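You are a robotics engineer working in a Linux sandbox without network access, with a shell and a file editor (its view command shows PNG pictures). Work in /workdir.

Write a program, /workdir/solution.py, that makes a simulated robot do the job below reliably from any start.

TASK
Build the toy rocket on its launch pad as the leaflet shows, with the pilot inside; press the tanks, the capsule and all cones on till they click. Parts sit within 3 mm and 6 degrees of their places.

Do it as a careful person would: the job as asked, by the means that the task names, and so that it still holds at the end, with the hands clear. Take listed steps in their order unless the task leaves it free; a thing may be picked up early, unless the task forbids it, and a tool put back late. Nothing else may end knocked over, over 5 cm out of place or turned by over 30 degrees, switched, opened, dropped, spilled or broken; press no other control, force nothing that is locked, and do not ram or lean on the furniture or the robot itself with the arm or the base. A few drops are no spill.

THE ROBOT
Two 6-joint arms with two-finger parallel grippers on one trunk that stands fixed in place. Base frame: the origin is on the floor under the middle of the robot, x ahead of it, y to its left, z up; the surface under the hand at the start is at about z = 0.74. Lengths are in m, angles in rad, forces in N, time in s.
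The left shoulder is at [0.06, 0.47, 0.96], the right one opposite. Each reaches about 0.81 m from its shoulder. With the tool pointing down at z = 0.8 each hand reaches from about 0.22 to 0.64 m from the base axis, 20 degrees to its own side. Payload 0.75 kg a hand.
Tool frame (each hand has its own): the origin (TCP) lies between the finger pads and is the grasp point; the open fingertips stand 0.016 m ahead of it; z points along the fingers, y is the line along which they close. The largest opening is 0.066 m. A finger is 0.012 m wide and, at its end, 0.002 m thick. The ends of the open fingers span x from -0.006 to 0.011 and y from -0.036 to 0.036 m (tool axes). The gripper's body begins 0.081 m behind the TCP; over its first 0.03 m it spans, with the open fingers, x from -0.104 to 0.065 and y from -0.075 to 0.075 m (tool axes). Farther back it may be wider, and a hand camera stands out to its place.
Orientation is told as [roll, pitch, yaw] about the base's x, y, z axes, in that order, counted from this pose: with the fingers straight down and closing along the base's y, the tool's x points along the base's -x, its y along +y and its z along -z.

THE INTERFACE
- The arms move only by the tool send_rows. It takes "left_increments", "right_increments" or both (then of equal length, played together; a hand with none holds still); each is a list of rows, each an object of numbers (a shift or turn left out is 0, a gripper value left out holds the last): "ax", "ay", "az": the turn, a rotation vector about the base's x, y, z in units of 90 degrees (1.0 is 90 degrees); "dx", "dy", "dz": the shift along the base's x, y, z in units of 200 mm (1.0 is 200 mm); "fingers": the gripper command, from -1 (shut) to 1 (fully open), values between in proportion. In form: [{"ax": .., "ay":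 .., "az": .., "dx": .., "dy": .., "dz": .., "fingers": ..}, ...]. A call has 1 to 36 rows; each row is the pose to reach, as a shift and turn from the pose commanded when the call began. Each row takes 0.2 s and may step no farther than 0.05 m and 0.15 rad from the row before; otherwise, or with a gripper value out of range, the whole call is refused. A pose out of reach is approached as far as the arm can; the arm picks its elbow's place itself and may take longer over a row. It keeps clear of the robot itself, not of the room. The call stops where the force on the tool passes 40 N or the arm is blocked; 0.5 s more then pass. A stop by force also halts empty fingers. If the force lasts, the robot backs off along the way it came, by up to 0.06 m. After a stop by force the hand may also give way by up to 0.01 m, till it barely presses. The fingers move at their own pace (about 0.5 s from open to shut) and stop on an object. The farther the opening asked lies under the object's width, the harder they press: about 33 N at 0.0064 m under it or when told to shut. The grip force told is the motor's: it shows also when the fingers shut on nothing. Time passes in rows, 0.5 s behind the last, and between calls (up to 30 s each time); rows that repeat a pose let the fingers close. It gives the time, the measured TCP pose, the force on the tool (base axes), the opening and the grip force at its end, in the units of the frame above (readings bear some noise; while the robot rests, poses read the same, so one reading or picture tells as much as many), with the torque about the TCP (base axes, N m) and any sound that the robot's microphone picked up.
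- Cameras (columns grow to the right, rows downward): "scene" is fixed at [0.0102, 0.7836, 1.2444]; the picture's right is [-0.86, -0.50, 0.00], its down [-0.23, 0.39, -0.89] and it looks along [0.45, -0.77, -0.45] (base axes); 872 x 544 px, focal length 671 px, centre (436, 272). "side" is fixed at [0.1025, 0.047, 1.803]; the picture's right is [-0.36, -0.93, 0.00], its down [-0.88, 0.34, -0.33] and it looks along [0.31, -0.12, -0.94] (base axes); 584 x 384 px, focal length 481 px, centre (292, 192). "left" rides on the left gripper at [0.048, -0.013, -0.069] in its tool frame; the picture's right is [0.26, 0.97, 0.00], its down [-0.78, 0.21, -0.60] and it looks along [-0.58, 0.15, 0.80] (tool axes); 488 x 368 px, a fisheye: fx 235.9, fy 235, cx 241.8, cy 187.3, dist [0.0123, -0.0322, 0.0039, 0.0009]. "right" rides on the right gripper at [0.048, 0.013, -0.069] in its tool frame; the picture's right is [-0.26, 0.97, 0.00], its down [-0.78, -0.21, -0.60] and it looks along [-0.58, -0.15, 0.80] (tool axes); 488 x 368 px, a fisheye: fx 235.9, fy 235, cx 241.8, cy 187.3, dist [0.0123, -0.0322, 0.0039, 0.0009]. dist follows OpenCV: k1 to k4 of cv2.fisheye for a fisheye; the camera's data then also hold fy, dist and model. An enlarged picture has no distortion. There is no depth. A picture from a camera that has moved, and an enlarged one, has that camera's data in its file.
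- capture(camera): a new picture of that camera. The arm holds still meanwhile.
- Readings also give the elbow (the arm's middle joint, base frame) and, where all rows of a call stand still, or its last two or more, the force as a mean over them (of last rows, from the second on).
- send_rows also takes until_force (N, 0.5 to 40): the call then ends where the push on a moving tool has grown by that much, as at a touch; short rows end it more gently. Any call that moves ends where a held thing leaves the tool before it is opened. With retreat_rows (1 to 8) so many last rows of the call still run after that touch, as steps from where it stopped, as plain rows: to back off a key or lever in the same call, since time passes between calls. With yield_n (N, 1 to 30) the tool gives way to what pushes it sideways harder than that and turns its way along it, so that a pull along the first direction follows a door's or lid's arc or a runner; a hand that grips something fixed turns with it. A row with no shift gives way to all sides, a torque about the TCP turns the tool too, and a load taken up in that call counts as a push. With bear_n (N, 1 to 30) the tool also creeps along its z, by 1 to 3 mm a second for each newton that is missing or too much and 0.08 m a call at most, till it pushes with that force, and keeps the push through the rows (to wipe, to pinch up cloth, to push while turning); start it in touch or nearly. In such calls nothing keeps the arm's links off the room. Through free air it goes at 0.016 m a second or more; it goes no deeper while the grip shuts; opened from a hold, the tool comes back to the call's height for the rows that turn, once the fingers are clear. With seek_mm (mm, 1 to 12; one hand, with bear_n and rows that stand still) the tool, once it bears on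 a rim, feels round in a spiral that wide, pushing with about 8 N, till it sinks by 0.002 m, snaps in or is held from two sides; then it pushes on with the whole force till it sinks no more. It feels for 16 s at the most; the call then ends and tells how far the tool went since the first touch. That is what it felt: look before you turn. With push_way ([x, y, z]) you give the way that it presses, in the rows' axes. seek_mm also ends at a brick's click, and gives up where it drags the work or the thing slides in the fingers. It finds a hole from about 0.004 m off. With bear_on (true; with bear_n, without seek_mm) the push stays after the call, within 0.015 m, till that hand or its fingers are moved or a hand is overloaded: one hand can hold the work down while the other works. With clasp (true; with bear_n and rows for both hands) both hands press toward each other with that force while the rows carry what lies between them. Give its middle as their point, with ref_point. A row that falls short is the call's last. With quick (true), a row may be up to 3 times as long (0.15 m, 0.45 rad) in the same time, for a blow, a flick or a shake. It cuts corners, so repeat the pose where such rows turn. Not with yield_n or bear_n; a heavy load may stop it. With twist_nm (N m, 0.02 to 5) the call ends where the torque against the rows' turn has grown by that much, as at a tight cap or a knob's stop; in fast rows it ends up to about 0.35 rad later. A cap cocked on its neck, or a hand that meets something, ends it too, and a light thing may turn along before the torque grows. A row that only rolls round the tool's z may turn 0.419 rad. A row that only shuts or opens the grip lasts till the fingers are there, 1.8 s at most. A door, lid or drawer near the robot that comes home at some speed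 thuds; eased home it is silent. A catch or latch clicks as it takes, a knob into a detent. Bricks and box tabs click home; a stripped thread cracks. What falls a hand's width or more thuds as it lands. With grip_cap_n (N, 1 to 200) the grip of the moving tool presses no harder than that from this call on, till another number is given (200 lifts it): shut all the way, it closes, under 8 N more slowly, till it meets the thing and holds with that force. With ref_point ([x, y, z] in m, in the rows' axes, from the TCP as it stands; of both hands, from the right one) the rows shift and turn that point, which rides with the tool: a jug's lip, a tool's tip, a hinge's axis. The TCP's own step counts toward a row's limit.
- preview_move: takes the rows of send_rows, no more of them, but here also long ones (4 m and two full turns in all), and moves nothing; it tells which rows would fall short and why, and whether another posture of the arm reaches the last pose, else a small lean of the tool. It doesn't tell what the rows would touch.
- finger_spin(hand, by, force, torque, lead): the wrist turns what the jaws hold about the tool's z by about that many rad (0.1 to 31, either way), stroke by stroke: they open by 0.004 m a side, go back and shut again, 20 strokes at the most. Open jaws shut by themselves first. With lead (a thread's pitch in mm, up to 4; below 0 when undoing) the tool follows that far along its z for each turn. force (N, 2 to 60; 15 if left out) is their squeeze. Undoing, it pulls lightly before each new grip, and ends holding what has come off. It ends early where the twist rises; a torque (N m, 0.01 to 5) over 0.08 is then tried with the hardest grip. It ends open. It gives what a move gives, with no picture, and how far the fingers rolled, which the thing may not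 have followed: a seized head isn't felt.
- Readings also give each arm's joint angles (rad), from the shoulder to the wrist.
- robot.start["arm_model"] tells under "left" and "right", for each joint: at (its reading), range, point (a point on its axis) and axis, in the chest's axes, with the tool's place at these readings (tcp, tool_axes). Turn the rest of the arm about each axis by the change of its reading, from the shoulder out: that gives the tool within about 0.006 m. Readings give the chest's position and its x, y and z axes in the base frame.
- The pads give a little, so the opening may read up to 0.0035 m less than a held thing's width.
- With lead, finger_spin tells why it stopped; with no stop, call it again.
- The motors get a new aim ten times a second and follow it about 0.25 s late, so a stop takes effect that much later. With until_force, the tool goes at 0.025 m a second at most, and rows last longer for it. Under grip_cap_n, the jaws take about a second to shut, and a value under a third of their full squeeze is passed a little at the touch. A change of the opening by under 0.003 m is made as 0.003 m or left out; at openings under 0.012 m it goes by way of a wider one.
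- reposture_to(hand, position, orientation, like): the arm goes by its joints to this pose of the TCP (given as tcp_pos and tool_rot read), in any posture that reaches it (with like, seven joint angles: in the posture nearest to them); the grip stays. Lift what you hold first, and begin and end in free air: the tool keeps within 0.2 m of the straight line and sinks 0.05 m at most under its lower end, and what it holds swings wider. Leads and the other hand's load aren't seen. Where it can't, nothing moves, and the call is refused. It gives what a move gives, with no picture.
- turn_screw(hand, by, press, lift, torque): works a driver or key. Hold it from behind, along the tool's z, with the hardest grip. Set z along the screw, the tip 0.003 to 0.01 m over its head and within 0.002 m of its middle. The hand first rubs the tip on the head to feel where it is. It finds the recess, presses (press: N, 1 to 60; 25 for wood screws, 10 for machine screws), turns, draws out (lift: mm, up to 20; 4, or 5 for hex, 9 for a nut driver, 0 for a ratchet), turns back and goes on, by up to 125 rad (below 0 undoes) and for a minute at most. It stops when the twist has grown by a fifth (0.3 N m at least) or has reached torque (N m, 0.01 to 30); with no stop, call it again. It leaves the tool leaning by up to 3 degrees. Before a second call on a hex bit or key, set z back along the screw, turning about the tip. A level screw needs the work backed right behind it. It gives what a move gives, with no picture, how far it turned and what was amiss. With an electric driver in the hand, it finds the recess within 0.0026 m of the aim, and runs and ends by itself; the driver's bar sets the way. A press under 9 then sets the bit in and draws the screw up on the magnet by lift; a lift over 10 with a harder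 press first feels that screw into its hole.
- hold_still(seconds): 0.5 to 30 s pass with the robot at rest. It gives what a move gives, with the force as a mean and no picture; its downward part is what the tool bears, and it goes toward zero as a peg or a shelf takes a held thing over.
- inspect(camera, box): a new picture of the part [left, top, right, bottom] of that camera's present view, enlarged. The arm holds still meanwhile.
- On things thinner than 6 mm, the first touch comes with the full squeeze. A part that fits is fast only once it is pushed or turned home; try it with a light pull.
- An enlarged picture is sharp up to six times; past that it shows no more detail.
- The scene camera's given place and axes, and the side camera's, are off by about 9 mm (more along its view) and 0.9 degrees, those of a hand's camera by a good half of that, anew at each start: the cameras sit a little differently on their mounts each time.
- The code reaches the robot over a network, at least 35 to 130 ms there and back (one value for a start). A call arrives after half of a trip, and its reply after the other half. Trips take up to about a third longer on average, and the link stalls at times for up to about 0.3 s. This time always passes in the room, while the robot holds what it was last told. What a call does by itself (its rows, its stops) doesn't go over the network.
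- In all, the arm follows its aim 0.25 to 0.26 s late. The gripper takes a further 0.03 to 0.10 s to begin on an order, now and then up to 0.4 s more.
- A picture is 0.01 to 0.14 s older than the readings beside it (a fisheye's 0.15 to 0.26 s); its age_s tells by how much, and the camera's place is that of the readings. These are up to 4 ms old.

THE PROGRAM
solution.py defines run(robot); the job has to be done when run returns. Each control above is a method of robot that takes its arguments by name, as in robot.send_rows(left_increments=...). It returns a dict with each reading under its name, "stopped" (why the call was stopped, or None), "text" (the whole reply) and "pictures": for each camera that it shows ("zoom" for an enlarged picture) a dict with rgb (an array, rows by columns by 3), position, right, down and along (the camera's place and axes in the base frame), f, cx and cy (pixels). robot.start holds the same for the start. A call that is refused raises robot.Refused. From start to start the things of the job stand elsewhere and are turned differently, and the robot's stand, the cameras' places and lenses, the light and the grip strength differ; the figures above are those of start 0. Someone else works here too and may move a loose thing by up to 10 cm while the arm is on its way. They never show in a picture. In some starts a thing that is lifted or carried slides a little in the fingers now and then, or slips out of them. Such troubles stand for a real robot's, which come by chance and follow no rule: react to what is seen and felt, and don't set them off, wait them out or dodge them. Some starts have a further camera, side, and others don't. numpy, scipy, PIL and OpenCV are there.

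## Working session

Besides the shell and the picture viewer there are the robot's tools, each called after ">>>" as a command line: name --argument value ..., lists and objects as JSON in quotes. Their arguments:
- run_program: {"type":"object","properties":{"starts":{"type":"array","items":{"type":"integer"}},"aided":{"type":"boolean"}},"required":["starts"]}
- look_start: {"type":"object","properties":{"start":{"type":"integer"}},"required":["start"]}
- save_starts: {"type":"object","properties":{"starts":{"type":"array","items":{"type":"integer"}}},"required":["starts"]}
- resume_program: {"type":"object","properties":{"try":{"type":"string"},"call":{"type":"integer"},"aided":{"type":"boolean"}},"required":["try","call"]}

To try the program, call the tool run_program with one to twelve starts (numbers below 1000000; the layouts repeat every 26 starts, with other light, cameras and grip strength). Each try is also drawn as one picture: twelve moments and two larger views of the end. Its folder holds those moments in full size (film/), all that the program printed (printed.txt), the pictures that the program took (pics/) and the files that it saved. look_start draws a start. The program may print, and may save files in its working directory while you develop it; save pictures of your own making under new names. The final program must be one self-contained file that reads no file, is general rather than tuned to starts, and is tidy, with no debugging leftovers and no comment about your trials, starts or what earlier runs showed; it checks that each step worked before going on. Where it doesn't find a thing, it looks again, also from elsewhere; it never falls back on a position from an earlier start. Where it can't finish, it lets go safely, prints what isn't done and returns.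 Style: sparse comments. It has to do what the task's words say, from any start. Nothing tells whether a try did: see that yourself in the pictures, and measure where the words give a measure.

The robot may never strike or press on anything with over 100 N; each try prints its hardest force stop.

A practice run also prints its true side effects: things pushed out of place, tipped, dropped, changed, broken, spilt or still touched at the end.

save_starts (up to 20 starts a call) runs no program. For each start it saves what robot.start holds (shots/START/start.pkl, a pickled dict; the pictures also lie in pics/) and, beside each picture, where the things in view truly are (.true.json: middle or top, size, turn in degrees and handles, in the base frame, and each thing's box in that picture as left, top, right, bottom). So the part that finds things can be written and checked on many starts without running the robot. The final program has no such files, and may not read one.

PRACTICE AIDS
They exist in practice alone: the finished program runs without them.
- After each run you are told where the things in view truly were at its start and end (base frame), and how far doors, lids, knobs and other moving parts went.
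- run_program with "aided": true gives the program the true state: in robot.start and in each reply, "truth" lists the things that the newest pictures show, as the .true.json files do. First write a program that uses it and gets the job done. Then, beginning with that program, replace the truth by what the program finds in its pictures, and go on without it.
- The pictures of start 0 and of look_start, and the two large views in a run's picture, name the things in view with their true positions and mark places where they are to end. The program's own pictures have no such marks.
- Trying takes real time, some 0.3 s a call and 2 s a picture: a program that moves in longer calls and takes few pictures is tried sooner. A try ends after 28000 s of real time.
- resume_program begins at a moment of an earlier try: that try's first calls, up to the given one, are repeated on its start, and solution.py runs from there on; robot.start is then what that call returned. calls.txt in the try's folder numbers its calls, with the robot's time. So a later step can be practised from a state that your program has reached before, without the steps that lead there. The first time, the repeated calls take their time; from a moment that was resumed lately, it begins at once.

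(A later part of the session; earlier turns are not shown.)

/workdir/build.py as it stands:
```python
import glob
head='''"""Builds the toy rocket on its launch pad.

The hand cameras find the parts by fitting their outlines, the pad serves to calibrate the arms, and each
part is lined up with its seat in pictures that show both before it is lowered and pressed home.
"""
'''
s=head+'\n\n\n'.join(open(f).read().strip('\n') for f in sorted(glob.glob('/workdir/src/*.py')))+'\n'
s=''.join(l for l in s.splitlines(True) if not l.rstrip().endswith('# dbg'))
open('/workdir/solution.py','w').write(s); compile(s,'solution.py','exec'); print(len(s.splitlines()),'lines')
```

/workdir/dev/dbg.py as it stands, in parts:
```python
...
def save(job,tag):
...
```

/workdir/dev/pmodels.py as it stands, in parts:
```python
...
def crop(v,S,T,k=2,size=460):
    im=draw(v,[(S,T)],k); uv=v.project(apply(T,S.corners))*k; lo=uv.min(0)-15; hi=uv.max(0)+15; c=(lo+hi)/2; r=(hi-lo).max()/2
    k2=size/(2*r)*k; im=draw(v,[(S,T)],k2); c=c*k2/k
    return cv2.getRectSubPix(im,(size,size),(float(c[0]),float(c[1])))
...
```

```bash
cd /workdir; python build.py; python dev/unused.py; awk 'length>120' solution.py; grep -nE "dbg|open\(|pickle|truth|import " solution.py; grep -n "print(" solution.py; grep -n "#" solution.py | head -50; cp solution.py dev/solution_048.py; rm -rf dev/src_048; cp -r src dev/src_048; diff dev/solution_046.py solution.py
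```

```text
2106 lines
6:import functools
7:import itertools
9:import cv2
10:import numpy as np
11:from scipy.optimize import least_squares, linear_sum_assignment
12:from scipy.spatial import ConvexHull, cKDTree
13:from scipy.spatial.transform import Rotation
2068:                print(f"Trouble: {trouble}.")
2106:    print("Not done: " + "; ".join(undone) + "." if undone else "The rocket is built.")
112:# ---------------------------------------------------------------- solids (given in mm)
300:# ---------------------------------------------------------------- the kit and the gripper
382:# ---------------------------------------------------------------- pictures and model fitting
609:# ---------------------------------------------------------------- the arms
895:# ---------------------------------------------------------------- finding things
1121:# ---------------------------------------------------------------- planning
1198:# The leaflet's steps, each with its seats in the pad's frame.
1367:# ---------------------------------------------------------------- the job
1399:    # ---- the scene
1454:    # ---- finding things
1655:    # ---- taking
1734:    # ---- the pad
1785:    # ---- putting on
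2011:    # ---- trouble
1123a1124,1125
> UNDERSIDE = np.array([(x, y, -42) for x in (-30, 0, 30) for y in (-30, 0, 30)]) * MM
> MEETING_SPOTS = list(itertools.product((0.3, 0.38), (-0.12, -0.04, 0.05, 0.14), (0.94, 1.02, 1.1, 1.18)))
1261a1264,1270
> def limb(arm, T, points):
>     """These points of the hand at the tool pose T, and points under the wrist and the near half of the forearm."""
>     elbow, wrist = arm.chain.axes(arm.chain.inverse(T))[1][2:4]
>     under = np.linspace(wrist, (wrist + elbow) / 2, 6)[:, None] + UNDERSIDE
>     return np.vstack([apply(T, points), *under])
> 
> 
1264c1273,1274
<     return max(strain(arm, S, terrain.wall) for S in (T, shifted(T, rise * UP))) + terrain.crowding(apply(T, points))
---
>     reach = max(strain(arm, S, terrain.wall) for S in (T, shifted(T, rise * UP)))
>     return reach + terrain.crowding(limb(arm, T, points))
1321,1325c1331,1339
< def offering(arm, T, terrain):
<     """The cost of holding a part out at the tool pose T and of drawing the hand back from it, clear of the trunk."""
<     back = raised(T, -0.07)
<     cramped = max(0.24 - norm(raised(back, -arm.chain.hand)[:2, 3]), 0) / 0.015
<     return effort(arm, T, -0.03, terrain, hand_points(OPEN)) + strain(arm, back, terrain.wall) / 2 + cramped ** 2
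---
> def passage(arm, way, load, terrain):
>     """The cost of the nearest that an arm and the points of its load come to things or to the trunk on this way."""
>     points = np.vstack([hand_points(OPEN), *load])
> 
>     def cost(T):
>         cramped = max(0.24 - norm(raised(T, -arm.chain.hand)[:2, 3]), 0) / 0.015
>         return terrain.crowding(limb(arm, T, points) - 0.02 * UP) + cramped ** 2 + strain(arm, T, terrain.wall) / 4
> 
>     return max(cost(arm.tool(q)) for q in way)
1329c1343
<     """The taker's grasp and the part's pose for passing it from hand to hand, with a free way in from above."""
---
>     """The taker's grasp for a part that passes from hand to hand, and the joints of the giver's way to the meeting."""
1333,1335c1347,1349
<     for tilt in np.arange(-30, 46, 15) * DEG:
<         tools = [pointing([x, y * taker.sign, z], tilt, yaw) for x, y in ((0.33, 0.05), (0.4, 0.1), (0.33, 0.15))
<                  for z in (0.92, 1.0, 1.08) for yaw in ALL_ROUND]
---
>     for tilt in np.arange(-30, 61, 15) * DEG:
>         tools = [pointing(spot, tilt, yaw) for spot in np.multiply(MEETING_SPOTS, [1, taker.sign, 1])
>                  for yaw in ALL_ROUND]
1338,1339c1352,1354
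<         tools = cheapest(((effort(taker, T, 0.08, terrain, points) + 10 * T[2, 3], T) for T in tools), 60)
<         options += [(first + second + offering(giver, T @ inv(G) @ S, terrain), G, T @ inv(G))
---
>         tools = cheapest(((strain(taker, T, terrain.wall) + 10 * T[2, 3], T) for T in tools), 200)
>         tools = [(effort(taker, T, 0.08, terrain, points) + 10 * T[2, 3], T) for _, T in tools]
>         options += [(first + second, G, T @ inv(G) @ S)
1341c1356,1364
<     return cheapest(options)[0][1:]
---
>     options = cheapest(((cost + strain(giver, T, terrain.wall), G, T) for cost, G, T in options), 3000)
>     options = [(cost + passage(giver, [giver.joints(T)], [], terrain), cost, G, T) for cost, G, T in options]
>     best = (np.inf,)
>     for least, cost, G, T in cheapest(options, 200):
>         if least < best[0]:
>             way = [giver.aim, *giver.route([raised(T, -0.08), T])]
>             cost += passage(giver, way, [corners(part.shape, part.hold)], terrain)
>             best = cheapest([best, (cost, G, way)])[0]
>     return best[1:]
1695,1698c1718,1720
<         grasp, meeting = best_meeting(giver, taker, part, self.pad.T @ place, self.terrain())
<         offer = meeting @ inv(part.hold)
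<         up, over = self.over(giver, offer, part)
<         giver.move(shifted(up, max(over[2, 3] - up[2, 3], 0) * UP), over, offer)
---
>         self.park(giver)
>         grasp, way = best_meeting(giver, taker, part, self.pad.T @ place, self.terrain())
>         giver.play(way)
1700c1722
<         taker.move(shifted(part.T @ grasp, (part.kind.over + 0.07) * UP))
---
>         waiting = shifted(part.T @ grasp, (part.kind.over + 0.07) * UP)
1701a1724
>             taker.move(*self.over(taker, waiting), waiting)
1702a1726,1727
>             part.awkward = False
>             giver.grip(opening)
1706,1708c1731,1732
<         part.awkward = False
<         giver.grip(opening)
<         giver.move(raised(giver.tool(giver.aim), -0.07))
---
>         finally:
>             giver.play(way[::-1])
```

>>> run_program --starts '[141,142,143,144,145,146,147,148,149,150,151,152]'

```text
start 141: the program ran to its end; ended at 1108 s after 623 calls; force stops 0; side effects: none; picture: runs/048_start141/film.png
truly, at the start (base frame, m): launch pad middle [0.369, -0.041, 0.768], turned -108.0 degrees; engine bell middle [0.519, 0.317, 0.756], turned -115.0 degrees; tail section middle [0.318, 0.215, 0.773], turned -90.0 degrees; rocket fin middle [0.321, -0.324, 0.777], turned -99.0 degrees; rocket fin middle [0.302, -0.442, 0.777], turned -99.0 degrees; rocket fin middle [0.372, -0.332, 0.777], turned -99.0 degrees; rocket fin middle [0.353, -0.45, 0.777], turned -99.0 degrees; side booster middle [0.505, -0.314, 0.805], turned -99.0 degrees; side booster middle [0.473, -0.512, 0.805], turned -99.0 degrees; booster yoke middle [0.447, -0.406, 0.763], turned -99.0 degrees; toy pilot middle [0.465, 0.237, 0.762], turned -111.0 degrees; fuel tank middle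 [0.318, 0.127, 0.774], turned -90.0 degrees; booster cone middle [0.27, -0.49, 0.761], turned 137.0 degrees; booster cone middle [0.345, -0.507, 0.761], turned 126.0 degrees; oxygen tank middle [0.426, 0.361, 0.765], turned 169.0 degrees; adapter cone middle [0.402, 0.215, 0.761], turned -90.0 degrees
truly, at the end (base frame, m): launch pad middle [0.375, -0.029, 0.768], turned 150.0 degrees; engine bell middle [0.375, -0.03, 0.766], turned -52.0 degrees; tail section middle [0.374, -0.029, 0.803], turned 150.0 degrees; rocket fin middle [0.411, -0.019, 0.788], turned 15.0 degrees; rocket fin middle [0.384, -0.066, 0.788], turned -75.0 degrees; rocket fin middle [0.365, 0.008, 0.788], turned 105.0 degrees; rocket fin middle [0.338, -0.039, 0.788], turned -165.0 degrees; side booster middle [0.339, -0.009, 0.815], turned 12.0 degrees; side booster middle [0.41, -0.05, 0.815], turned -77.0 degrees; booster yoke middle [0.375, -0.029, 0.863], turned -30.0 degrees; toy pilot middle [0.374, -0.03, 0.948], turned 160.0 degrees; fuel tank middle [0.374, -0.029, 0.848], turned -149.0 degrees; booster cone middle [0.339, -0.009, 0.881], turned -13.0 degrees; booster cone middle [0.41, -0.05, 0.881], turned -143.0 degrees; oxygen tank middle [0.374, -0.029, 0.887], turned 66.0 degrees; adapter cone middle [0.374, -0.029, 0.913], turned 166.0 degrees
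The rocket is built.

start 142: the program ran to its end; ended at 997 s after 553 calls; force stops 0; side effects: none; picture: runs/048_start142/film.png
truly, at the start (base frame, m): launch pad middle [0.581, -0.002, 0.768], turned -69.0 degrees; engine bell middle [0.468, 0.403, 0.756], turned -90.0 degrees; tail section middle [0.468, 0.315, 0.773], turned -90.0 degrees; rocket fin middle [0.478, -0.192, 0.777], turned -91.0 degrees; rocket fin middle [0.476, -0.312, 0.777], turned -91.0 degrees; rocket fin middle [0.53, -0.193, 0.777], turned -91.0 degrees; rocket fin middle [0.528, -0.313, 0.777], turned -91.0 degrees; side booster middle [0.659, -0.156, 0.805], turned -91.0 degrees; side booster middle [0.655, -0.356, 0.805], turned -91.0 degrees; booster yoke middle [0.615, -0.256, 0.763], turned -91.0 degrees; toy pilot middle [0.578, 0.225, 0.762], turned 71.0 degrees; fuel tank middle [0.468, 0.227, 0.774], turned -90.0 degrees; booster cone middle [0.438, -0.408, 0.755], turned 80.0 degrees; booster cone middle [0.426, -0.333, 0.759], turned 167.0 degrees; oxygen tank middle [0.658, 0.448, 0.767], turned -81.0 degrees; adapter cone middle [0.552, 0.315, 0.761], turned -90.0 degrees
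truly, at the end (base frame, m): launch pad middle [0.426, -0.014, 0.768], turned 136.0 degrees; engine bell middle [0.427, -0.014, 0.766], turned 72.0 degrees; tail section middle [0.426, -0.014, 0.803], turned 136.0 degrees; rocket fin middle [0.425, 0.024, 0.788], turned 91.0 degrees; rocket fin middle [0.427, -0.052, 0.788], turned -89.0 degrees; rocket fin middle [0.388, -0.015, 0.788], turned -179.0 degrees; rocket fin middle [0.464, -0.014, 0.788], turned 1.0 degrees; side booster middle [0.397, 0.015, 0.815], turned -107.0 degrees; side booster middle [0.456, -0.042, 0.815], turned -46.0 degrees; booster yoke middle [0.426, -0.014, 0.863], turned -44.0 degrees; toy pilot middle [0.427, -0.014, 0.948], turned 0.0 degrees; fuel tank middle [0.426, -0.014, 0.848], turned -74.0 degrees; booster cone middle [0.456, -0.042, 0.881], turned 82.0 degrees; booster cone middle [0.397, 0.015, 0.881], turned 93.0 degrees; oxygen tank middle [0.426, -0.014, 0.887], turned -155.0 degrees; adapter cone middle [0.426, -0.014, 0.913], turned -89.0 degrees
The rocket is built.

start 143: the program ran to its end; ended at 970 s after 548 calls; force stops 0; side effects: none; picture: runs/048_start143/film.png
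truly, at the start (base frame, m): launch pad middle [0.46, -0.025, 0.768], turned -82.0 degrees; engine bell middle [0.377, 0.404, 0.754], turned 134.0 degrees; tail section middle [0.368, 0.255, 0.773], turned -100.0 degrees; rocket fin middle [0.381, -0.218, 0.777], turned -96.0 degrees; rocket fin middle [0.369, -0.338, 0.777], turned -96.0 degrees; rocket fin middle [0.433, -0.224, 0.777], turned -96.0 degrees; rocket fin middle [0.42, -0.343, 0.777], turned -96.0 degrees; side booster middle [0.564, -0.199, 0.805], turned -96.0 degrees; side booster middle [0.543, -0.398, 0.805], turned -96.0 degrees; booster yoke middle [0.512, -0.294, 0.763], turned -96.0 degrees; toy pilot middle [0.508, 0.265, 0.762], turned 39.0 degrees; fuel tank middle [0.353, 0.169, 0.774], turned -100.0 degrees; booster cone middle [0.369, -0.399, 0.761], turned -117.0 degrees; booster cone middle [0.31, -0.411, 0.758], turned -22.0 degrees; oxygen tank middle [0.499, 0.363, 0.767], turned 38.0 degrees; adapter cone middle [0.546, 0.143, 0.761], turned 165.0 degrees
truly, at the end (base frame, m): launch pad middle [0.381, -0.037, 0.768], turned 146.0 degrees; engine bell middle [0.381, -0.037, 0.766], turned 177.0 degrees; tail section middle [0.381, -0.037, 0.803], turned 146.0 degrees; rocket fin middle [0.388, -0.075, 0.788], turned -79.0 degrees; rocket fin middle [0.343, -0.045, 0.788], turned -169.0 degrees; rocket fin middle [0.418, -0.03, 0.788], turned 11.0 degrees; rocket fin middle [0.373, 0.0, 0.788], turned 101.0 degrees; side booster middle [0.347, -0.014, 0.815], turned -119.0 degrees; side booster middle [0.415, -0.06, 0.815], turned -129.0 degrees; booster yoke middle [0.381, -0.037, 0.863], turned -34.0 degrees; toy pilot middle [0.381, -0.037, 0.948], turned -43.0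 degrees; fuel tank middle [0.381, -0.037, 0.848], turned -161.0 degrees; booster cone middle [0.415, -0.06, 0.881], turned 151.0 degrees; booster cone middle [0.347, -0.014, 0.881], turned -117.0 degrees; oxygen tank middle [0.381, -0.037, 0.887], turned -55.0 degrees; adapter cone middle [0.381, -0.037, 0.913], turned 136.0 degrees
The rocket is built.

start 144: the program ran to its end; ended at 1201 s after 613 calls; force stops 0; side effects: none; picture: runs/048_start144/film.png
truly, at the start (base frame, m): launch pad middle [0.575, -0.039, 0.768], turned -77.0 degrees; engine bell middle [0.682, 0.401, 0.754], turned -10.0 degrees; tail section middle [0.482, 0.305, 0.773], turned -180.0 degrees; rocket fin middle [0.48, -0.225, 0.777], turned -101.0 degrees; rocket fin middle [0.458, -0.343, 0.777], turned -101.0 degrees; rocket fin middle [0.531, -0.235, 0.777], turned -101.0 degrees; rocket fin middle [0.509, -0.353, 0.777], turned -101.0 degrees; side booster middle [0.664, -0.221, 0.805], turned -101.0 degrees; side booster middle [0.627, -0.418, 0.805], turned -101.0 degrees; booster yoke middle [0.604, -0.312, 0.763], turned -101.0 degrees; toy pilot middle [0.663, 0.173, 0.762], turned 1.0 degrees; fuel tank middle [0.471, 0.18, 0.774], turned -91.0 degrees; booster cone middle [0.445, -0.416, 0.761], turned -96.0 degrees; booster cone middle [0.415, -0.288, 0.758], turned -119.0 degrees; oxygen tank middle [0.521, 0.388, 0.767], turned -18.0 degrees; adapter cone middle [0.556, 0.267, 0.761], turned -91.0 degrees
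truly, at the end (base frame, m): launch pad middle [0.426, -0.02, 0.768], turned 141.0 degrees; engine bell middle [0.426, -0.02, 0.766], turned 135.0 degrees; tail section middle [0.425, -0.02, 0.803], turned 51.0 degrees; rocket fin middle [0.463, -0.016, 0.788], turned 6.0 degrees; rocket fin middle [0.388, -0.024, 0.788], turned -174.0 degrees; rocket fin middle [0.429, -0.058, 0.788], turned -84.0 degrees; rocket fin middle [0.421, 0.018, 0.788], turned 96.0 degrees; side booster middle [0.394, 0.006, 0.815], turned -108.0 degrees; side booster middle [0.458, -0.045, 0.815], turned -65.0 degrees; booster yoke middle [0.426, -0.02, 0.863], turned -38.0 degrees; toy pilot middle [0.426, -0.02, 0.948], turned -23.0 degrees; fuel tank middle [0.425, -0.02, 0.848], turned -160.0 degrees; booster cone middle [0.458, -0.045, 0.881], turned -91.0 degrees; booster cone middle [0.394, 0.006, 0.881], turned -31.0 degrees; oxygen tank middle [0.425, -0.02, 0.887], turned -102.0 degrees; adapter cone middle [0.425, -0.02, 0.913], turned -161.0 degrees
Trouble: the cone is not where it was.
The rocket is built.

start 145: the program ran to its end; ended at 1022 s after 578 calls; force stops 0; side effects: none; picture: runs/048_start145/film.png
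truly, at the start (base frame, m): launch pad middle [0.463, -0.09, 0.768], turned -88.0 degrees; engine bell middle [0.316, 0.332, 0.756], turned -39.0 degrees; tail section middle [0.357, 0.21, 0.773], turned -82.0 degrees; rocket fin middle [0.362, -0.253, 0.777], turned -90.0 degrees; rocket fin middle [0.362, -0.373, 0.777], turned -90.0 degrees; rocket fin middle [0.414, -0.253, 0.777], turned -90.0 degrees; rocket fin middle [0.414, -0.373, 0.777], turned -90.0 degrees; side booster middle [0.542, -0.215, 0.805], turned -90.0 degrees; side booster middle [0.542, -0.415, 0.805], turned -90.0 degrees; booster yoke middle [0.5, -0.315, 0.763], turned -90.0 degrees; toy pilot middle [0.561, 0.135, 0.762], turned -90.0 degrees; fuel tank middle [0.369, 0.123, 0.774], turned -82.0 degrees; booster cone middle [0.422, -0.444, 0.761], turned 109.0 degrees; booster cone middle [0.323, -0.42, 0.761], turned 97.0 degrees; oxygen tank middle [0.502, 0.33, 0.767], turned -155.0 degrees; adapter cone middle [0.475, 0.213, 0.761], turned -71.0 degrees
truly, at the end (base frame, m): launch pad middle [0.381, -0.032, 0.768], turned 150.0 degrees; engine bell middle [0.381, -0.032, 0.766], turned -159.0 degrees; tail section middle [0.381, -0.032, 0.803], turned 150.0 degrees; rocket fin middle [0.39, -0.069, 0.788], turned -75.0 degrees; rocket fin middle [0.344, -0.041, 0.788], turned -165.0 degrees; rocket fin middle [0.371, 0.005, 0.788], turned 105.0 degrees; rocket fin middle [0.418, -0.022, 0.788], turned 15.0 degrees; side booster middle [0.416, -0.052, 0.815], turned -133.0 degrees; side booster middle [0.345, -0.011, 0.815], turned 16.0 degrees; booster yoke middle [0.381, -0.032, 0.863], turned -30.0 degrees; toy pilot middle [0.38, -0.032, 0.948], turned -150.0 degrees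; fuel tank middle [0.381, -0.032, 0.848], turned -142.0 degrees; booster cone middle [0.416, -0.052, 0.881], turned -175.0 degrees; booster cone middle [0.345, -0.011, 0.881], turned -143.0 degrees; oxygen tank middle [0.381, -0.032, 0.887], turned -111.0 degrees; adapter cone middle [0.381, -0.032, 0.913], turned -144.0 degrees
The rocket is built.

start 146: the program ran to its end; ended at 1026 s after 591 calls; force stops 0; side effects: none; picture: runs/048_start146/film.png
truly, at the start (base frame, m): launch pad middle [0.534, -0.004, 0.768], turned -97.0 degrees; engine bell middle [0.371, 0.379, 0.755], turned -114.0 degrees; tail section middle [0.426, 0.26, 0.773], turned -89.0 degrees; rocket fin middle [0.427, -0.25, 0.777], turned -92.0 degrees; rocket fin middle [0.423, -0.37, 0.777], turned -92.0 degrees; rocket fin middle [0.479, -0.252, 0.777], turned -92.0 degrees; rocket fin middle [0.475, -0.372, 0.777], turned -92.0 degrees; side booster middle [0.608, -0.219, 0.805], turned -92.0 degrees; side booster middle [0.601, -0.418, 0.805], turned -92.0 degrees; booster yoke middle [0.563, -0.317, 0.763], turned -92.0 degrees; toy pilot middle [0.567, 0.171, 0.762], turned 153.0 degrees; fuel tank middle [0.427, 0.172, 0.774], turned -89.0 degrees; booster cone middle [0.542, -0.216, 0.761], turned -92.0 degrees; booster cone middle [0.457, -0.461, 0.758], turned -105.0 degrees; oxygen tank middle [0.599, 0.379, 0.767], turned 136.0 degrees; adapter cone middle [0.51, 0.261, 0.761], turned -89.0 degrees
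truly, at the end (base frame, m): launch pad middle [0.389, -0.013, 0.768], turned 148.0 degrees; engine bell middle [0.389, -0.013, 0.766], turned 167.0 degrees; tail section middle [0.389, -0.013, 0.803], turned 148.0 degrees; rocket fin middle [0.398, -0.051, 0.788], turned -77.0 degrees; rocket fin middle [0.352, -0.022, 0.788], turned -167.0 degrees; rocket fin middle [0.381, 0.024, 0.788], turned 103.0 degrees; rocket fin middle [0.427, -0.005, 0.788], turned 13.0 degrees; side booster middle [0.354, 0.008, 0.815], turned -64.0 degrees; side booster middle [0.424, -0.035, 0.815], turned -4.0 degrees; booster yoke middle [0.389, -0.013, 0.863], turned -32.0 degrees; toy pilot middle [0.389, -0.014, 0.948], turned 108.0 degrees; fuel tank middle [0.389, -0.013, 0.848], turned -137.0 degrees; booster cone middle [0.424, -0.035, 0.881], turned -49.0 degrees; booster cone middle [0.354, 0.008, 0.881], turned 82.0 degrees; oxygen tank middle [0.389, -0.013, 0.887], turned 73.0 degrees; adapter cone middle [0.389, -0.013, 0.913], turned -156.0 degrees
The rocket is built.

start 147: the program ran to its end; ended at 1072 s after 589 calls; force stops 0; side effects: none; picture: runs/048_start147/film.png
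truly, at the start (base frame, m): launch pad middle [0.483, -0.036, 0.768], turned -88.0 degrees; engine bell middle [0.327, 0.402, 0.754], turned 114.0 degrees; tail section middle [0.354, 0.253, 0.773], turned -95.0 degrees; rocket fin middle [0.357, -0.257, 0.777], turned -88.0 degrees; rocket fin middle [0.362, -0.377, 0.777], turned -88.0 degrees; rocket fin middle [0.409, -0.255, 0.777], turned -88.0 degrees; rocket fin middle [0.414, -0.375, 0.777], turned -88.0 degrees; side booster middle [0.535, -0.211, 0.805], turned -88.0 degrees; side booster middle [0.543, -0.411, 0.805], turned -88.0 degrees; booster yoke middle [0.497, -0.313, 0.763], turned -88.0 degrees; toy pilot middle [0.406, 0.158, 0.762], turned -83.0 degrees; fuel tank middle [0.346, 0.165, 0.774], turned -95.0 degrees; booster cone middle [0.305, -0.361, 0.758], turned 161.0 degrees; booster cone middle [0.41, -0.459, 0.759], turned -166.0 degrees; oxygen tank middle [0.501, 0.365, 0.767], turned 83.0 degrees; adapter cone middle [0.438, 0.245, 0.761], turned -95.0 degrees
truly, at the end (base frame, m): launch pad middle [0.381, -0.016, 0.768], turned 150.0 degrees; engine bell middle [0.381, -0.016, 0.766], turned 114.0 degrees; tail section middle [0.381, -0.016, 0.803], turned 150.0 degrees; rocket fin middle [0.418, -0.006, 0.788], turned 15.0 degrees; rocket fin middle [0.371, 0.021, 0.788], turned 105.0 degrees; rocket fin middle [0.344, -0.026, 0.788], turned -165.0 degrees; rocket fin middle [0.391, -0.053, 0.788], turned -75.0 degrees; side booster middle [0.416, -0.036, 0.815], turned -7.0 degrees; side booster middle [0.345, 0.005, 0.815], turned -62.0 degrees; booster yoke middle [0.38, -0.016, 0.863], turned -30.0 degrees; toy pilot middle [0.381, -0.016, 0.948], turned -150.0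 degrees; fuel tank middle [0.381, -0.016, 0.848], turned -170.0 degrees; booster cone middle [0.345, 0.005, 0.881], turned -6.0 degrees; booster cone middle [0.416, -0.036, 0.881], turned -61.0 degrees; oxygen tank middle [0.381, -0.016, 0.887], turned 129.0 degrees; adapter cone middle [0.381, -0.016, 0.913], turned -171.0 degrees
Trouble: the right arm stopped in row 1 (right hand): the held thing left the tool; the commanded pose is now the measured one.
The rocket is built.

start 148: the program ran to its end; ended at 1092 s after 633 calls; force stops 0; side effects: none; picture: runs/048_start148/film.png
truly, at the start (base frame, m): launch pad middle [0.54, 0.047, 0.768], turned -57.0 degrees; engine bell middle [0.422, 0.408, 0.756], turned 3.0 degrees; tail section middle [0.453, 0.306, 0.773], turned -90.0 degrees; rocket fin middle [0.483, -0.173, 0.777], turned -106.0 degrees; rocket fin middle [0.45, -0.288, 0.777], turned -106.0 degrees; rocket fin middle [0.533, -0.187, 0.777], turned -106.0 degrees; rocket fin middle [0.5, -0.302, 0.777], turned -106.0 degrees; side booster middle [0.667, -0.185, 0.805], turned -106.0 degrees; side booster middle [0.612, -0.377, 0.805], turned -106.0 degrees; booster yoke middle [0.599, -0.27, 0.763], turned -106.0 degrees; toy pilot middle [0.578, 0.215, 0.762], turned 137.0 degrees; fuel tank middle [0.452, 0.218, 0.774], turned -90.0 degrees; booster cone middle [0.603, -0.167, 0.761], turned -106.0 degrees; booster cone middle [0.469, -0.359, 0.761], turned 34.0 degrees; oxygen tank middle [0.5, 0.386, 0.767], turned -149.0 degrees; adapter cone middle [0.537, 0.306, 0.761], turned -90.0 degrees
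truly, at the end (base frame, m): launch pad middle [0.428, -0.008, 0.768], turned 146.0 degrees; engine bell middle [0.429, -0.008, 0.766], turned -149.0 degrees; tail section middle [0.428, -0.008, 0.803], turned 146.0 degrees; rocket fin middle [0.436, -0.046, 0.788], turned -79.0 degrees; rocket fin middle [0.391, -0.015, 0.788], turned -169.0 degrees; rocket fin middle [0.421, 0.029, 0.788], turned 101.0 degrees; rocket fin middle [0.466, -0.001, 0.788], turned 11.0 degrees; side booster middle [0.394, 0.015, 0.815], turned -156.0 degrees; side booster middle [0.462, -0.031, 0.815], turned -49.0 degrees; booster yoke middle [0.428, -0.008, 0.863], turned -34.0 degrees; toy pilot middle [0.428, -0.008, 0.948], turned 151.0 degrees; fuel tank middle [0.428, -0.008, 0.848], turned -47.0 degrees; booster cone middle [0.462, -0.031, 0.881], turned -140.0 degrees; booster cone middle [0.394, 0.015, 0.881], turned -14.0 degrees; oxygen tank middle [0.428, -0.008, 0.887], turned 116.0 degrees; adapter cone middle [0.428, -0.008, 0.913], turned -64.0 degrees
The rocket is built.

start 149: the program ran to its end; ended at 948 s after 550 calls; force stops 0; side effects: none; picture: runs/048_start149/film.png
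truly, at the start (base frame, m): launch pad middle [0.574, -0.033, 0.768], turned -90.0 degrees; engine bell middle [0.374, 0.369, 0.756], turned -32.0 degrees; tail section middle [0.411, 0.266, 0.773], turned -91.0 degrees; rocket fin middle [0.412, -0.253, 0.777], turned -90.0 degrees; rocket fin middle [0.412, -0.373, 0.777], turned -90.0 degrees; rocket fin middle [0.464, -0.253, 0.777], turned -90.0 degrees; rocket fin middle [0.464, -0.373, 0.777], turned -90.0 degrees; side booster middle [0.592, -0.215, 0.805], turned -90.0 degrees; side booster middle [0.592, -0.415, 0.805], turned -90.0 degrees; booster yoke middle [0.55, -0.315, 0.763], turned -90.0 degrees; toy pilot middle [0.548, 0.171, 0.762], turned 168.0 degrees; fuel tank middle [0.408, 0.178, 0.774], turned -91.0 degrees; booster cone middle [0.353, -0.298, 0.755], turned 7.0 degrees; booster cone middle [0.643, -0.419, 0.758], turned -105.0 degrees; oxygen tank middle [0.542, 0.402, 0.766], turned -169.0 degrees; adapter cone middle [0.495, 0.264, 0.761], turned -91.0 degrees
truly, at the end (base frame, m): launch pad middle [0.371, -0.026, 0.768], turned 148.0 degrees; engine bell middle [0.371, -0.026, 0.766], turned 164.0 degrees; tail section middle [0.371, -0.026, 0.803], turned 148.0 degrees; rocket fin middle [0.363, 0.011, 0.788], turned 103.0 degrees; rocket fin middle [0.334, -0.034, 0.788], turned -167.0 degrees; rocket fin middle [0.408, -0.018, 0.788], turned 13.0 degrees; rocket fin middle [0.379, -0.063, 0.788], turned -77.0 degrees; side booster middle [0.336, -0.004, 0.815], turned -104.0 degrees; side booster middle [0.406, -0.048, 0.815], turned -92.0 degrees; booster yoke middle [0.371, -0.026, 0.863], turned -32.0 degrees; toy pilot middle [0.371, -0.026, 0.948], turned 163.0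 degrees; fuel tank middle [0.371, -0.026, 0.848], turned -63.0 degrees; booster cone middle [0.406, -0.048, 0.881], turned 64.0 degrees; booster cone middle [0.336, -0.004, 0.881], turned -121.0 degrees; oxygen tank middle [0.371, -0.026, 0.887], turned 115.0 degrees; adapter cone middle [0.371, -0.026, 0.913], turned -153.0 degrees
The rocket is built.

start 150: the program ran to its end; ended at 1007 s after 568 calls; force stops 0; side effects: none; picture: runs/048_start150/film.png
truly, at the start (base frame, m): launch pad middle [0.506, -0.044, 0.768], turned -126.0 degrees; engine bell middle [0.477, 0.386, 0.756], turned 4.0 degrees; tail section middle [0.424, 0.272, 0.773], turned -99.0 degrees; rocket fin middle [0.421, -0.291, 0.777], turned -86.0 degrees; rocket fin middle [0.43, -0.411, 0.777], turned -86.0 degrees; rocket fin middle [0.473, -0.287, 0.777], turned -86.0 degrees; rocket fin middle [0.482, -0.407, 0.777], turned -86.0 degrees; side booster middle [0.598, -0.239, 0.805], turned -86.0 degrees; side booster middle [0.613, -0.439, 0.805], turned -86.0 degrees; booster yoke middle [0.563, -0.342, 0.763], turned -86.0 degrees; toy pilot middle [0.484, 0.315, 0.762], turned 77.0 degrees; fuel tank middle [0.41, 0.185, 0.774], turned -99.0 degrees; booster cone middle [0.367, -0.277, 0.758], turned -12.0 degrees; booster cone middle [0.52, -0.461, 0.761], turned 12.0 degrees; oxygen tank middle [0.634, 0.355, 0.767], turned 10.0 degrees; adapter cone middle [0.507, 0.259, 0.761], turned -99.0 degrees
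truly, at the end (base frame, m): launch pad middle [0.387, -0.024, 0.768], turned -32.0 degrees; engine bell middle [0.387, -0.024, 0.766], turned 92.0 degrees; tail section middle [0.386, -0.024, 0.803], turned 148.0 degrees; rocket fin middle [0.424, -0.016, 0.788], turned 13.0 degrees; rocket fin middle [0.349, -0.033, 0.788], turned -167.0 degrees; rocket fin middle [0.378, 0.013, 0.788], turned 103.0 degrees; rocket fin middle [0.395, -0.061, 0.788], turned -77.0 degrees; side booster middle [0.351, -0.002, 0.815], turned -75.0 degrees; side booster middle [0.421, -0.046, 0.815], turned -89.0 degrees; booster yoke middle [0.386, -0.024, 0.863], turned -32.0 degrees; toy pilot middle [0.387, -0.025, 0.948], turned 94.0 degrees; fuel tank middle [0.386, -0.024, 0.848], turned -175.0 degrees; booster cone middle [0.421, -0.046, 0.881], turned 163.0 degrees; booster cone middle [0.351, -0.002, 0.881], turned 71.0 degrees; oxygen tank middle [0.386, -0.024, 0.887], turned -70.0 degrees; adapter cone middle [0.386, -0.024, 0.913], turned -87.0 degrees
Trouble: the bell lies otherwise than it seemed.
The rocket is built.

start 151: the program ran to its end; ended at 1017 s after 564 calls; force stops 0; side effects: none; picture: runs/048_start151/film.png
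truly, at the start (base frame, m): launch pad middle [0.446, -0.074, 0.768], turned -98.0 degrees; engine bell middle [0.338, 0.334, 0.755], turned 87.0 degrees; tail section middle [0.368, 0.243, 0.773], turned 159.0 degrees; rocket fin middle [0.38, -0.285, 0.777], turned -95.0 degrees; rocket fin middle [0.369, -0.404, 0.777], turned -95.0 degrees; rocket fin middle [0.432, -0.289, 0.777], turned -95.0 degrees; rocket fin middle [0.421, -0.409, 0.777], turned -95.0 degrees; side booster middle [0.563, -0.263, 0.805], turned -95.0 degrees; side booster middle [0.544, -0.462, 0.805], turned -95.0 degrees; booster yoke middle [0.512, -0.359, 0.763], turned -95.0 degrees; toy pilot middle [0.546, 0.19, 0.762], turned -42.0 degrees; fuel tank middle [0.365, 0.117, 0.774], turned -95.0 degrees; booster cone middle [0.411, -0.466, 0.761], turned -9.0 degrees; booster cone middle [0.309, -0.352, 0.755], turned -100.0 degrees; oxygen tank middle [0.548, 0.291, 0.767], turned 18.0 degrees; adapter cone middle [0.46, 0.239, 0.761], turned 100.0 degrees
truly, at the end (base frame, m): launch pad middle [0.38, -0.025, 0.768], turned 150.0 degrees; engine bell middle [0.38, -0.025, 0.766], turned 99.0 degrees; tail section middle [0.38, -0.025, 0.803], turned 60.0 degrees; rocket fin middle [0.343, -0.035, 0.788], turned -165.0 degrees; rocket fin middle [0.417, -0.016, 0.788], turned 15.0 degrees; rocket fin middle [0.37, 0.012, 0.788], turned 105.0 degrees; rocket fin middle [0.39, -0.062, 0.788], turned -75.0 degrees; side booster middle [0.416, -0.046, 0.815], turned -110.0 degrees; side booster middle [0.345, -0.004, 0.815], turned 11.0 degrees; booster yoke middle [0.38, -0.025, 0.863], turned -30.0 degrees; toy pilot middle [0.381, -0.025, 0.948], turned -113.0 degrees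; fuel tank middle [0.38, -0.025, 0.848], turned -153.0 degrees; booster cone middle [0.416, -0.046, 0.881], turned -69.0 degrees; booster cone middle [0.345, -0.004, 0.881], turned -159.0 degrees; oxygen tank middle [0.38, -0.025, 0.887], turned -28.0 degrees; adapter cone middle [0.38, -0.025, 0.913], turned 144.0 degrees
The rocket is built.

start 152: the program ran to its end; ended at 1107 s after 619 calls; force stops 0; side effects: none; picture: runs/048_start152/film.png
truly, at the start (base frame, m): launch pad middle [0.545, -0.049, 0.768], turned -111.0 degrees; engine bell middle [0.608, 0.411, 0.754], turned 74.0 degrees; tail section middle [0.474, 0.311, 0.773], turned 100.0 degrees; rocket fin middle [0.46, -0.257, 0.777], turned -89.0 degrees; rocket fin middle [0.461, -0.377, 0.777], turned -89.0 degrees; rocket fin middle [0.512, -0.257, 0.777], turned -89.0 degrees; rocket fin middle [0.513, -0.377, 0.777], turned -89.0 degrees; side booster middle [0.639, -0.217, 0.805], turned -89.0 degrees; side booster middle [0.641, -0.417, 0.805], turned -89.0 degrees; booster yoke middle [0.598, -0.317, 0.763], turned -89.0 degrees; toy pilot middle [0.635, 0.31, 0.762], turned -91.0 degrees; fuel tank middle [0.466, 0.182, 0.774], turned -91.0 degrees; booster cone middle [0.573, -0.218, 0.761], turned -89.0 degrees; booster cone middle [0.437, -0.433, 0.761], turned -157.0 degrees; oxygen tank middle [0.69, 0.347, 0.766], turned 78.0 degrees; adapter cone middle [0.565, 0.307, 0.761], turned 41.0 degrees
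truly, at the end (base frame, m): launch pad middle [0.42, -0.025, 0.768], turned 148.0 degrees; engine bell middle [0.42, -0.025, 0.766], turned 134.0 degrees; tail section middle [0.42, -0.025, 0.803], turned -32.0 degrees; rocket fin middle [0.457, -0.016, 0.788], turned 13.0 degrees; rocket fin middle [0.382, -0.033, 0.788], turned -167.0 degrees; rocket fin middle [0.411, 0.012, 0.788], turned 103.0 degrees; rocket fin middle [0.428, -0.062, 0.788], turned -77.0 degrees; side booster middle [0.385, -0.003, 0.815], turned -107.0 degrees; side booster middle [0.454, -0.047, 0.815], turned -32.0 degrees; booster yoke middle [0.42, -0.025, 0.863], turned -32.0 degrees; toy pilot middle [0.419, -0.025, 0.948], turned -115.0 degrees; fuel tank middle [0.42, -0.025, 0.848], turned -153.0 degrees; booster cone middle [0.454, -0.047, 0.881], turned -107.0 degrees; booster cone middle [0.385, -0.003, 0.881], turned 137.0 degrees; oxygen tank middle [0.42, -0.025, 0.887], turned 46.0 degrees; adapter cone middle [0.42, -0.025, 0.913], turned 53.0 degrees
The rocket is built.
```

```bash
cd /workdir; cmp solution.py dev/solution_048.py && cmp solution.py runs/048_start141/solution.py && echo same; cat > /tmp/m.py <<'E'
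import glob
from PIL import Image, ImageDraw
W=400
im=Image.new('RGB',(W*4,340*3),'white')
for i,s in enumerate(range(141,153)):
    f=sorted(glob.glob(f'/workdir/runs/048_start{s}/pics/*_zoom.png'))[-1]
    p=Image.open(f).convert('RGB'); p.thumbnail((W,340)); ImageDraw.Draw(p).text((4,4),str(s),fill=(255,255,0))
    im.paste(p,((i%4)*W,(i//4)*340))
im.save('/workdir/v/end048.png')
im=Image.new('RGB',(W*4,340*3),'white')
for i,s in enumerate(range(141,153)):
    f=sorted(glob.glob(f'/workdir/runs/048_start{s}/film/*.png'))[-1]
    p=Image.open(f).convert('RGB'); w,h=p.size
    p=p.crop((int(w*.25),int(h*.25),int(w*.7),int(h*.85))).resize((W,340)); ImageDraw.Draw(p).text((4,4),str(s),fill=(255,255,0))
    im.paste(p,((i%4)*W,(i//4)*340))
im.save('/workdir/v/end048b.png')
E
python /tmp/m.py; for s in $(seq 141 152); do echo -n "$s snaps $(grep -c -i snap runs/048_start$s/calls.txt) thuds $(grep -c -i thud runs/048_start$s/calls.txt) | "; tr '\n' ' ' < runs/048_start$s/printed.txt | cut -c1-160; echo; done; head -5 runs/048_start147/calls.txt | cut -c1-200
```

```text
same
141 snaps 0 thuds 0 | The rocket is built. 

142 snaps 0 thuds 0 | The rocket is built. 

143 snaps 0 thuds 0 | The rocket is built. 

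144 snaps 0 thuds 0 | Trouble: the cone is not where it was. The rocket is built. 

145 snaps 0 thuds 0 | The rocket is built. 

146 snaps 0 thuds 0 | The rocket is built. 

147 snaps 0 thuds 0 | Trouble: the right arm stopped in row 1 (right hand): the held thing left the tool; the commanded pose is now the measured one. The rocket is built. 

148 snaps 0 thuds 0 | The rocket is built. 

149 snaps 0 thuds 0 | The rocket is built. 

150 snaps 0 thuds 0 | Trouble: the bell lies otherwise than it seemed. The rocket is built. 

151 snaps 0 thuds 0 | The rocket is built. 

152 snaps 0 thuds 0 | The rocket is built. 

1 2.3 s reposture_to
2 3.6 s reposture_to
3 5.9 s send_rows
4 6.0 s capture
5 6.3 s capture
```

View /workdir/v/end048.png

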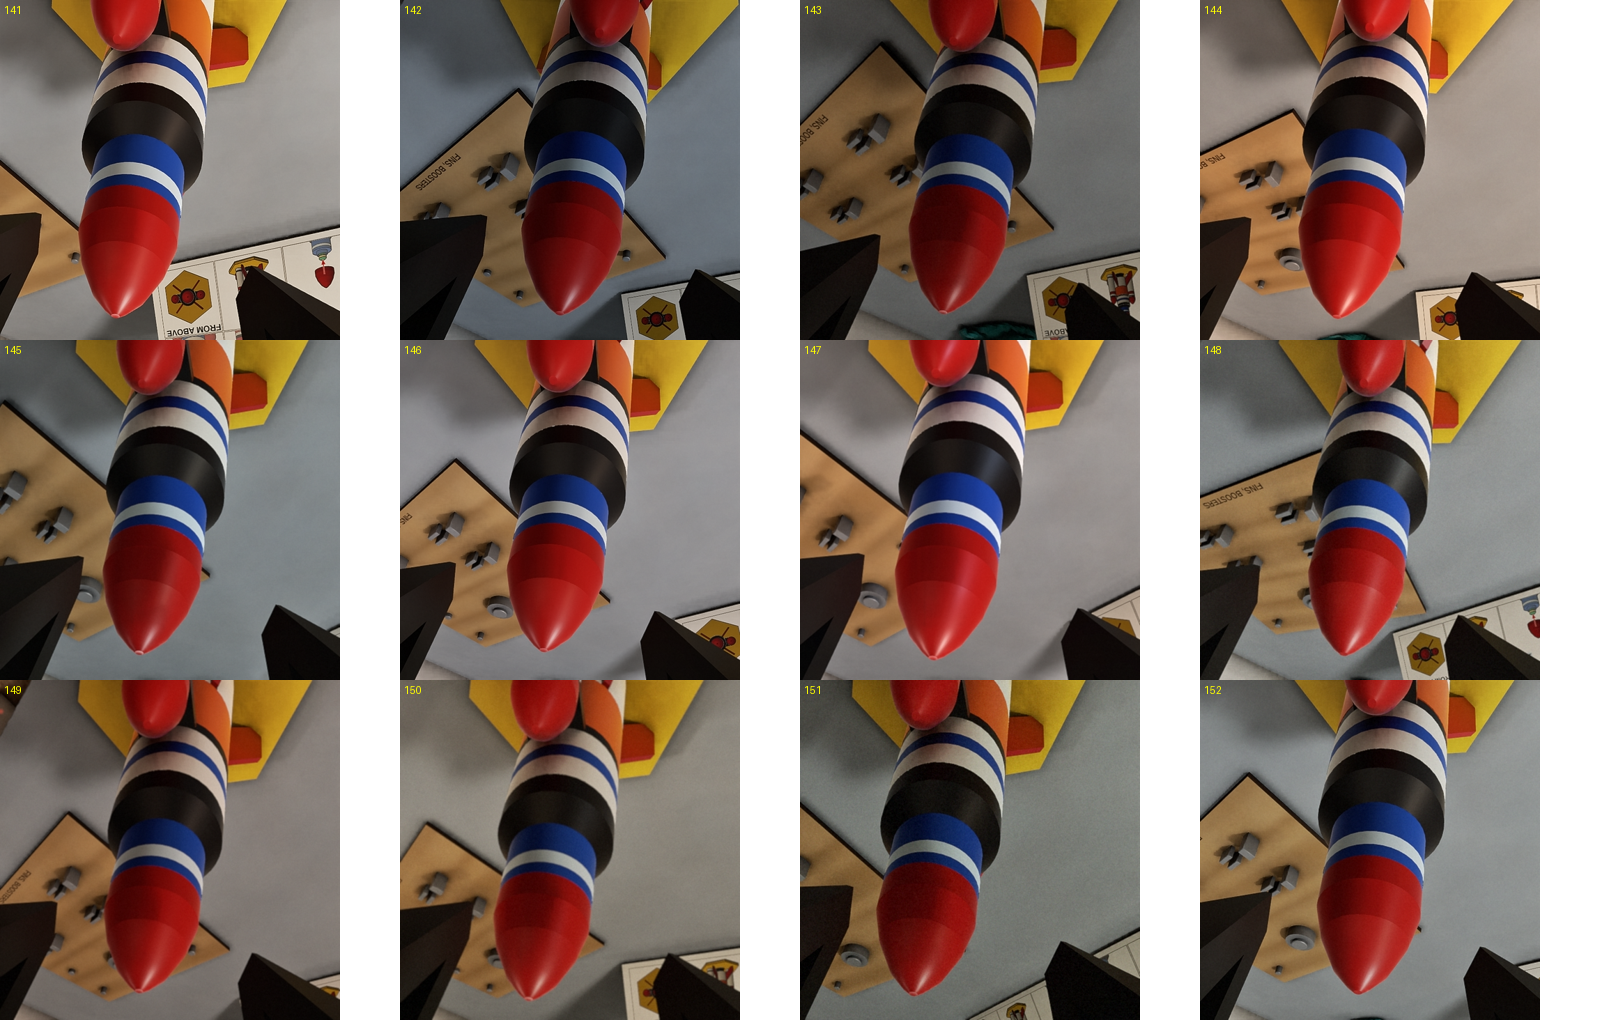

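View /workdir/v/end048b.png

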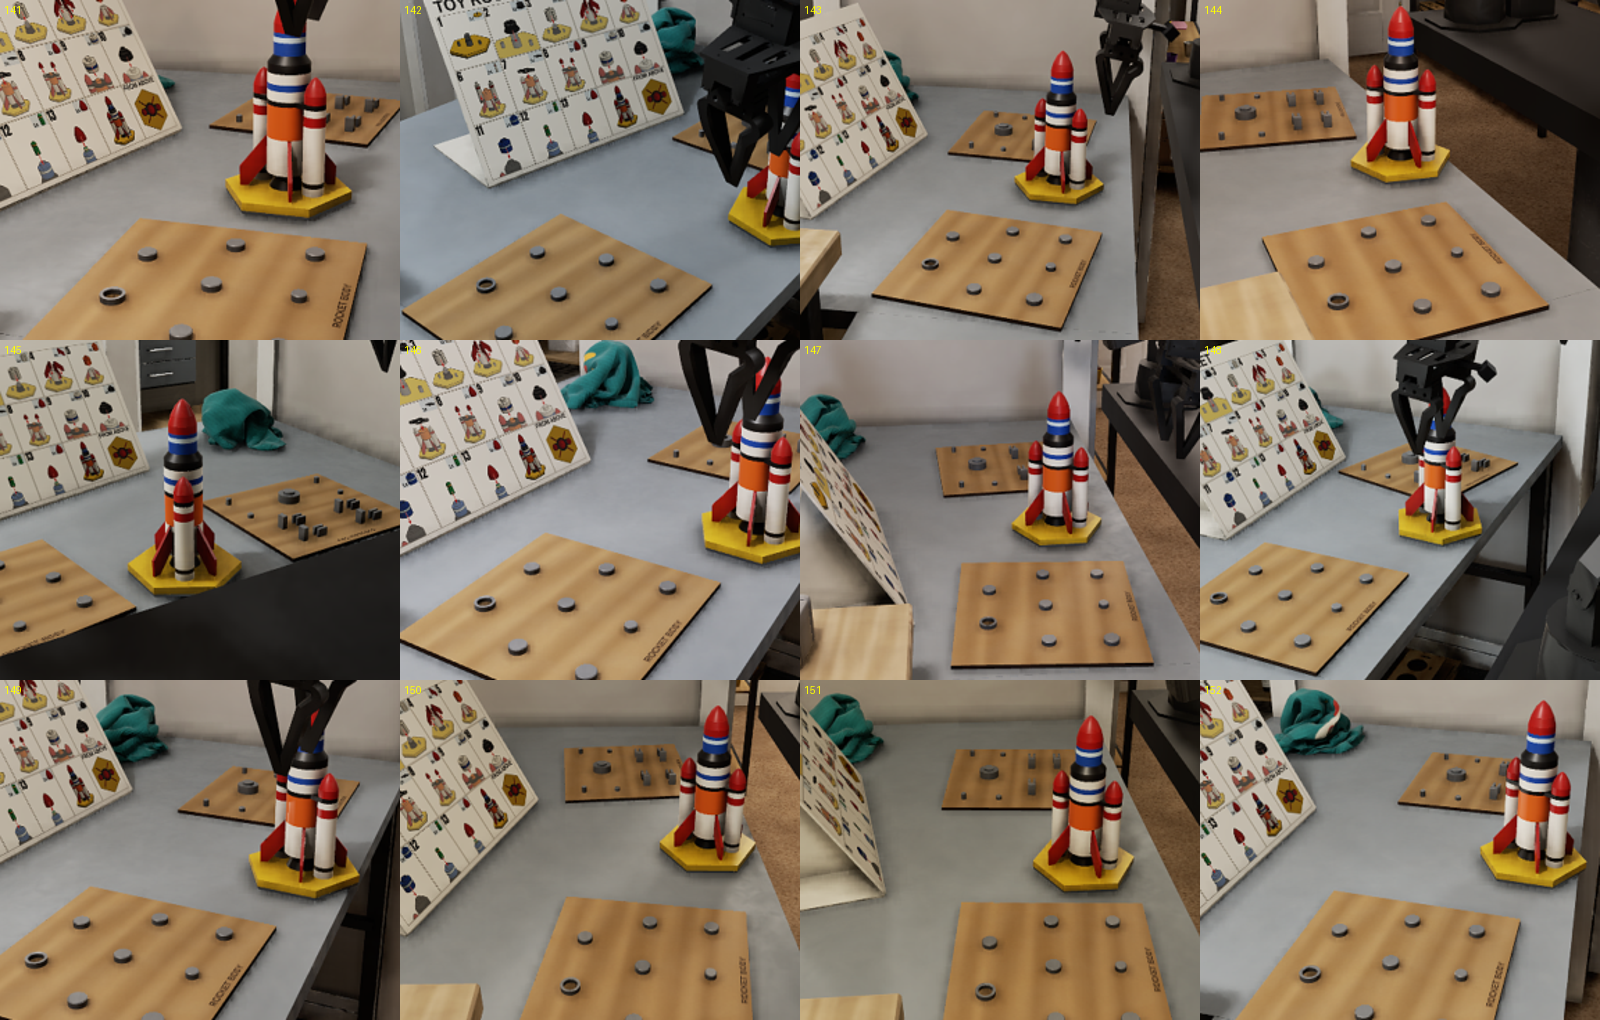

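```bash
cd /workdir; cat > /tmp/m2.py <<'E'
from PIL import Image, ImageDraw
im=Image.new('RGB',(533*3,333*4),'white')
for i,s in enumerate(range(141,153)):
    p=Image.open(f'/workdir/runs/048_start{s}/film.png').convert('RGB'); w,h=p.size
    p=p.crop((0,600,640,1000)).resize((533,333)); ImageDraw.Draw(p).text((4,4),str(s),fill=(255,255,0))
    im.paste(p,((i%3)*533,(i//3)*333))
im.save('/workdir/v/end048c.png')
E
python /tmp/m2.py; grep -v -E "send_rows$|capture$|inspect$|reposture_to$" runs/048_start147/calls.txt | head; ls runs/048_start147/pics | head -3; ls runs/048_start147/pics | wc -l; ls runs/048_start147; awk '{print $4}' runs/048_start147/calls.txt | cut -c1 | tr -d '\n' | fold -w 100
```

```text
000_left.json
000_left.png
000_right.json
424
calls.txt
film
film.png
pics
printed.txt
solution.py
rrsccisciscisciscissccisciscisciscssisissssssissisisisissssisississsisissssisisisisssssisssisississs
issssissisissssisisisissississssisisisisisisssisisisisisissississssisisissssssissisisssisisissississ
ssisisisssisisissississssissisisssssisssisissisisssssssissisisisssisisisisisissississssisisisisssisi
sisisisisisissississssisisisisssisisissisisissssissisisisssssisssisisissisisssssssisisisisisisisisss
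isisisisisisissisisssssssrsississisisssssisssisisisissisisssssssisissisisssssisssisisisissisisssssss
sisisisisssisissisisisssssssisisisssisisisisisisissississssisisisisisssisissississsssssis
```

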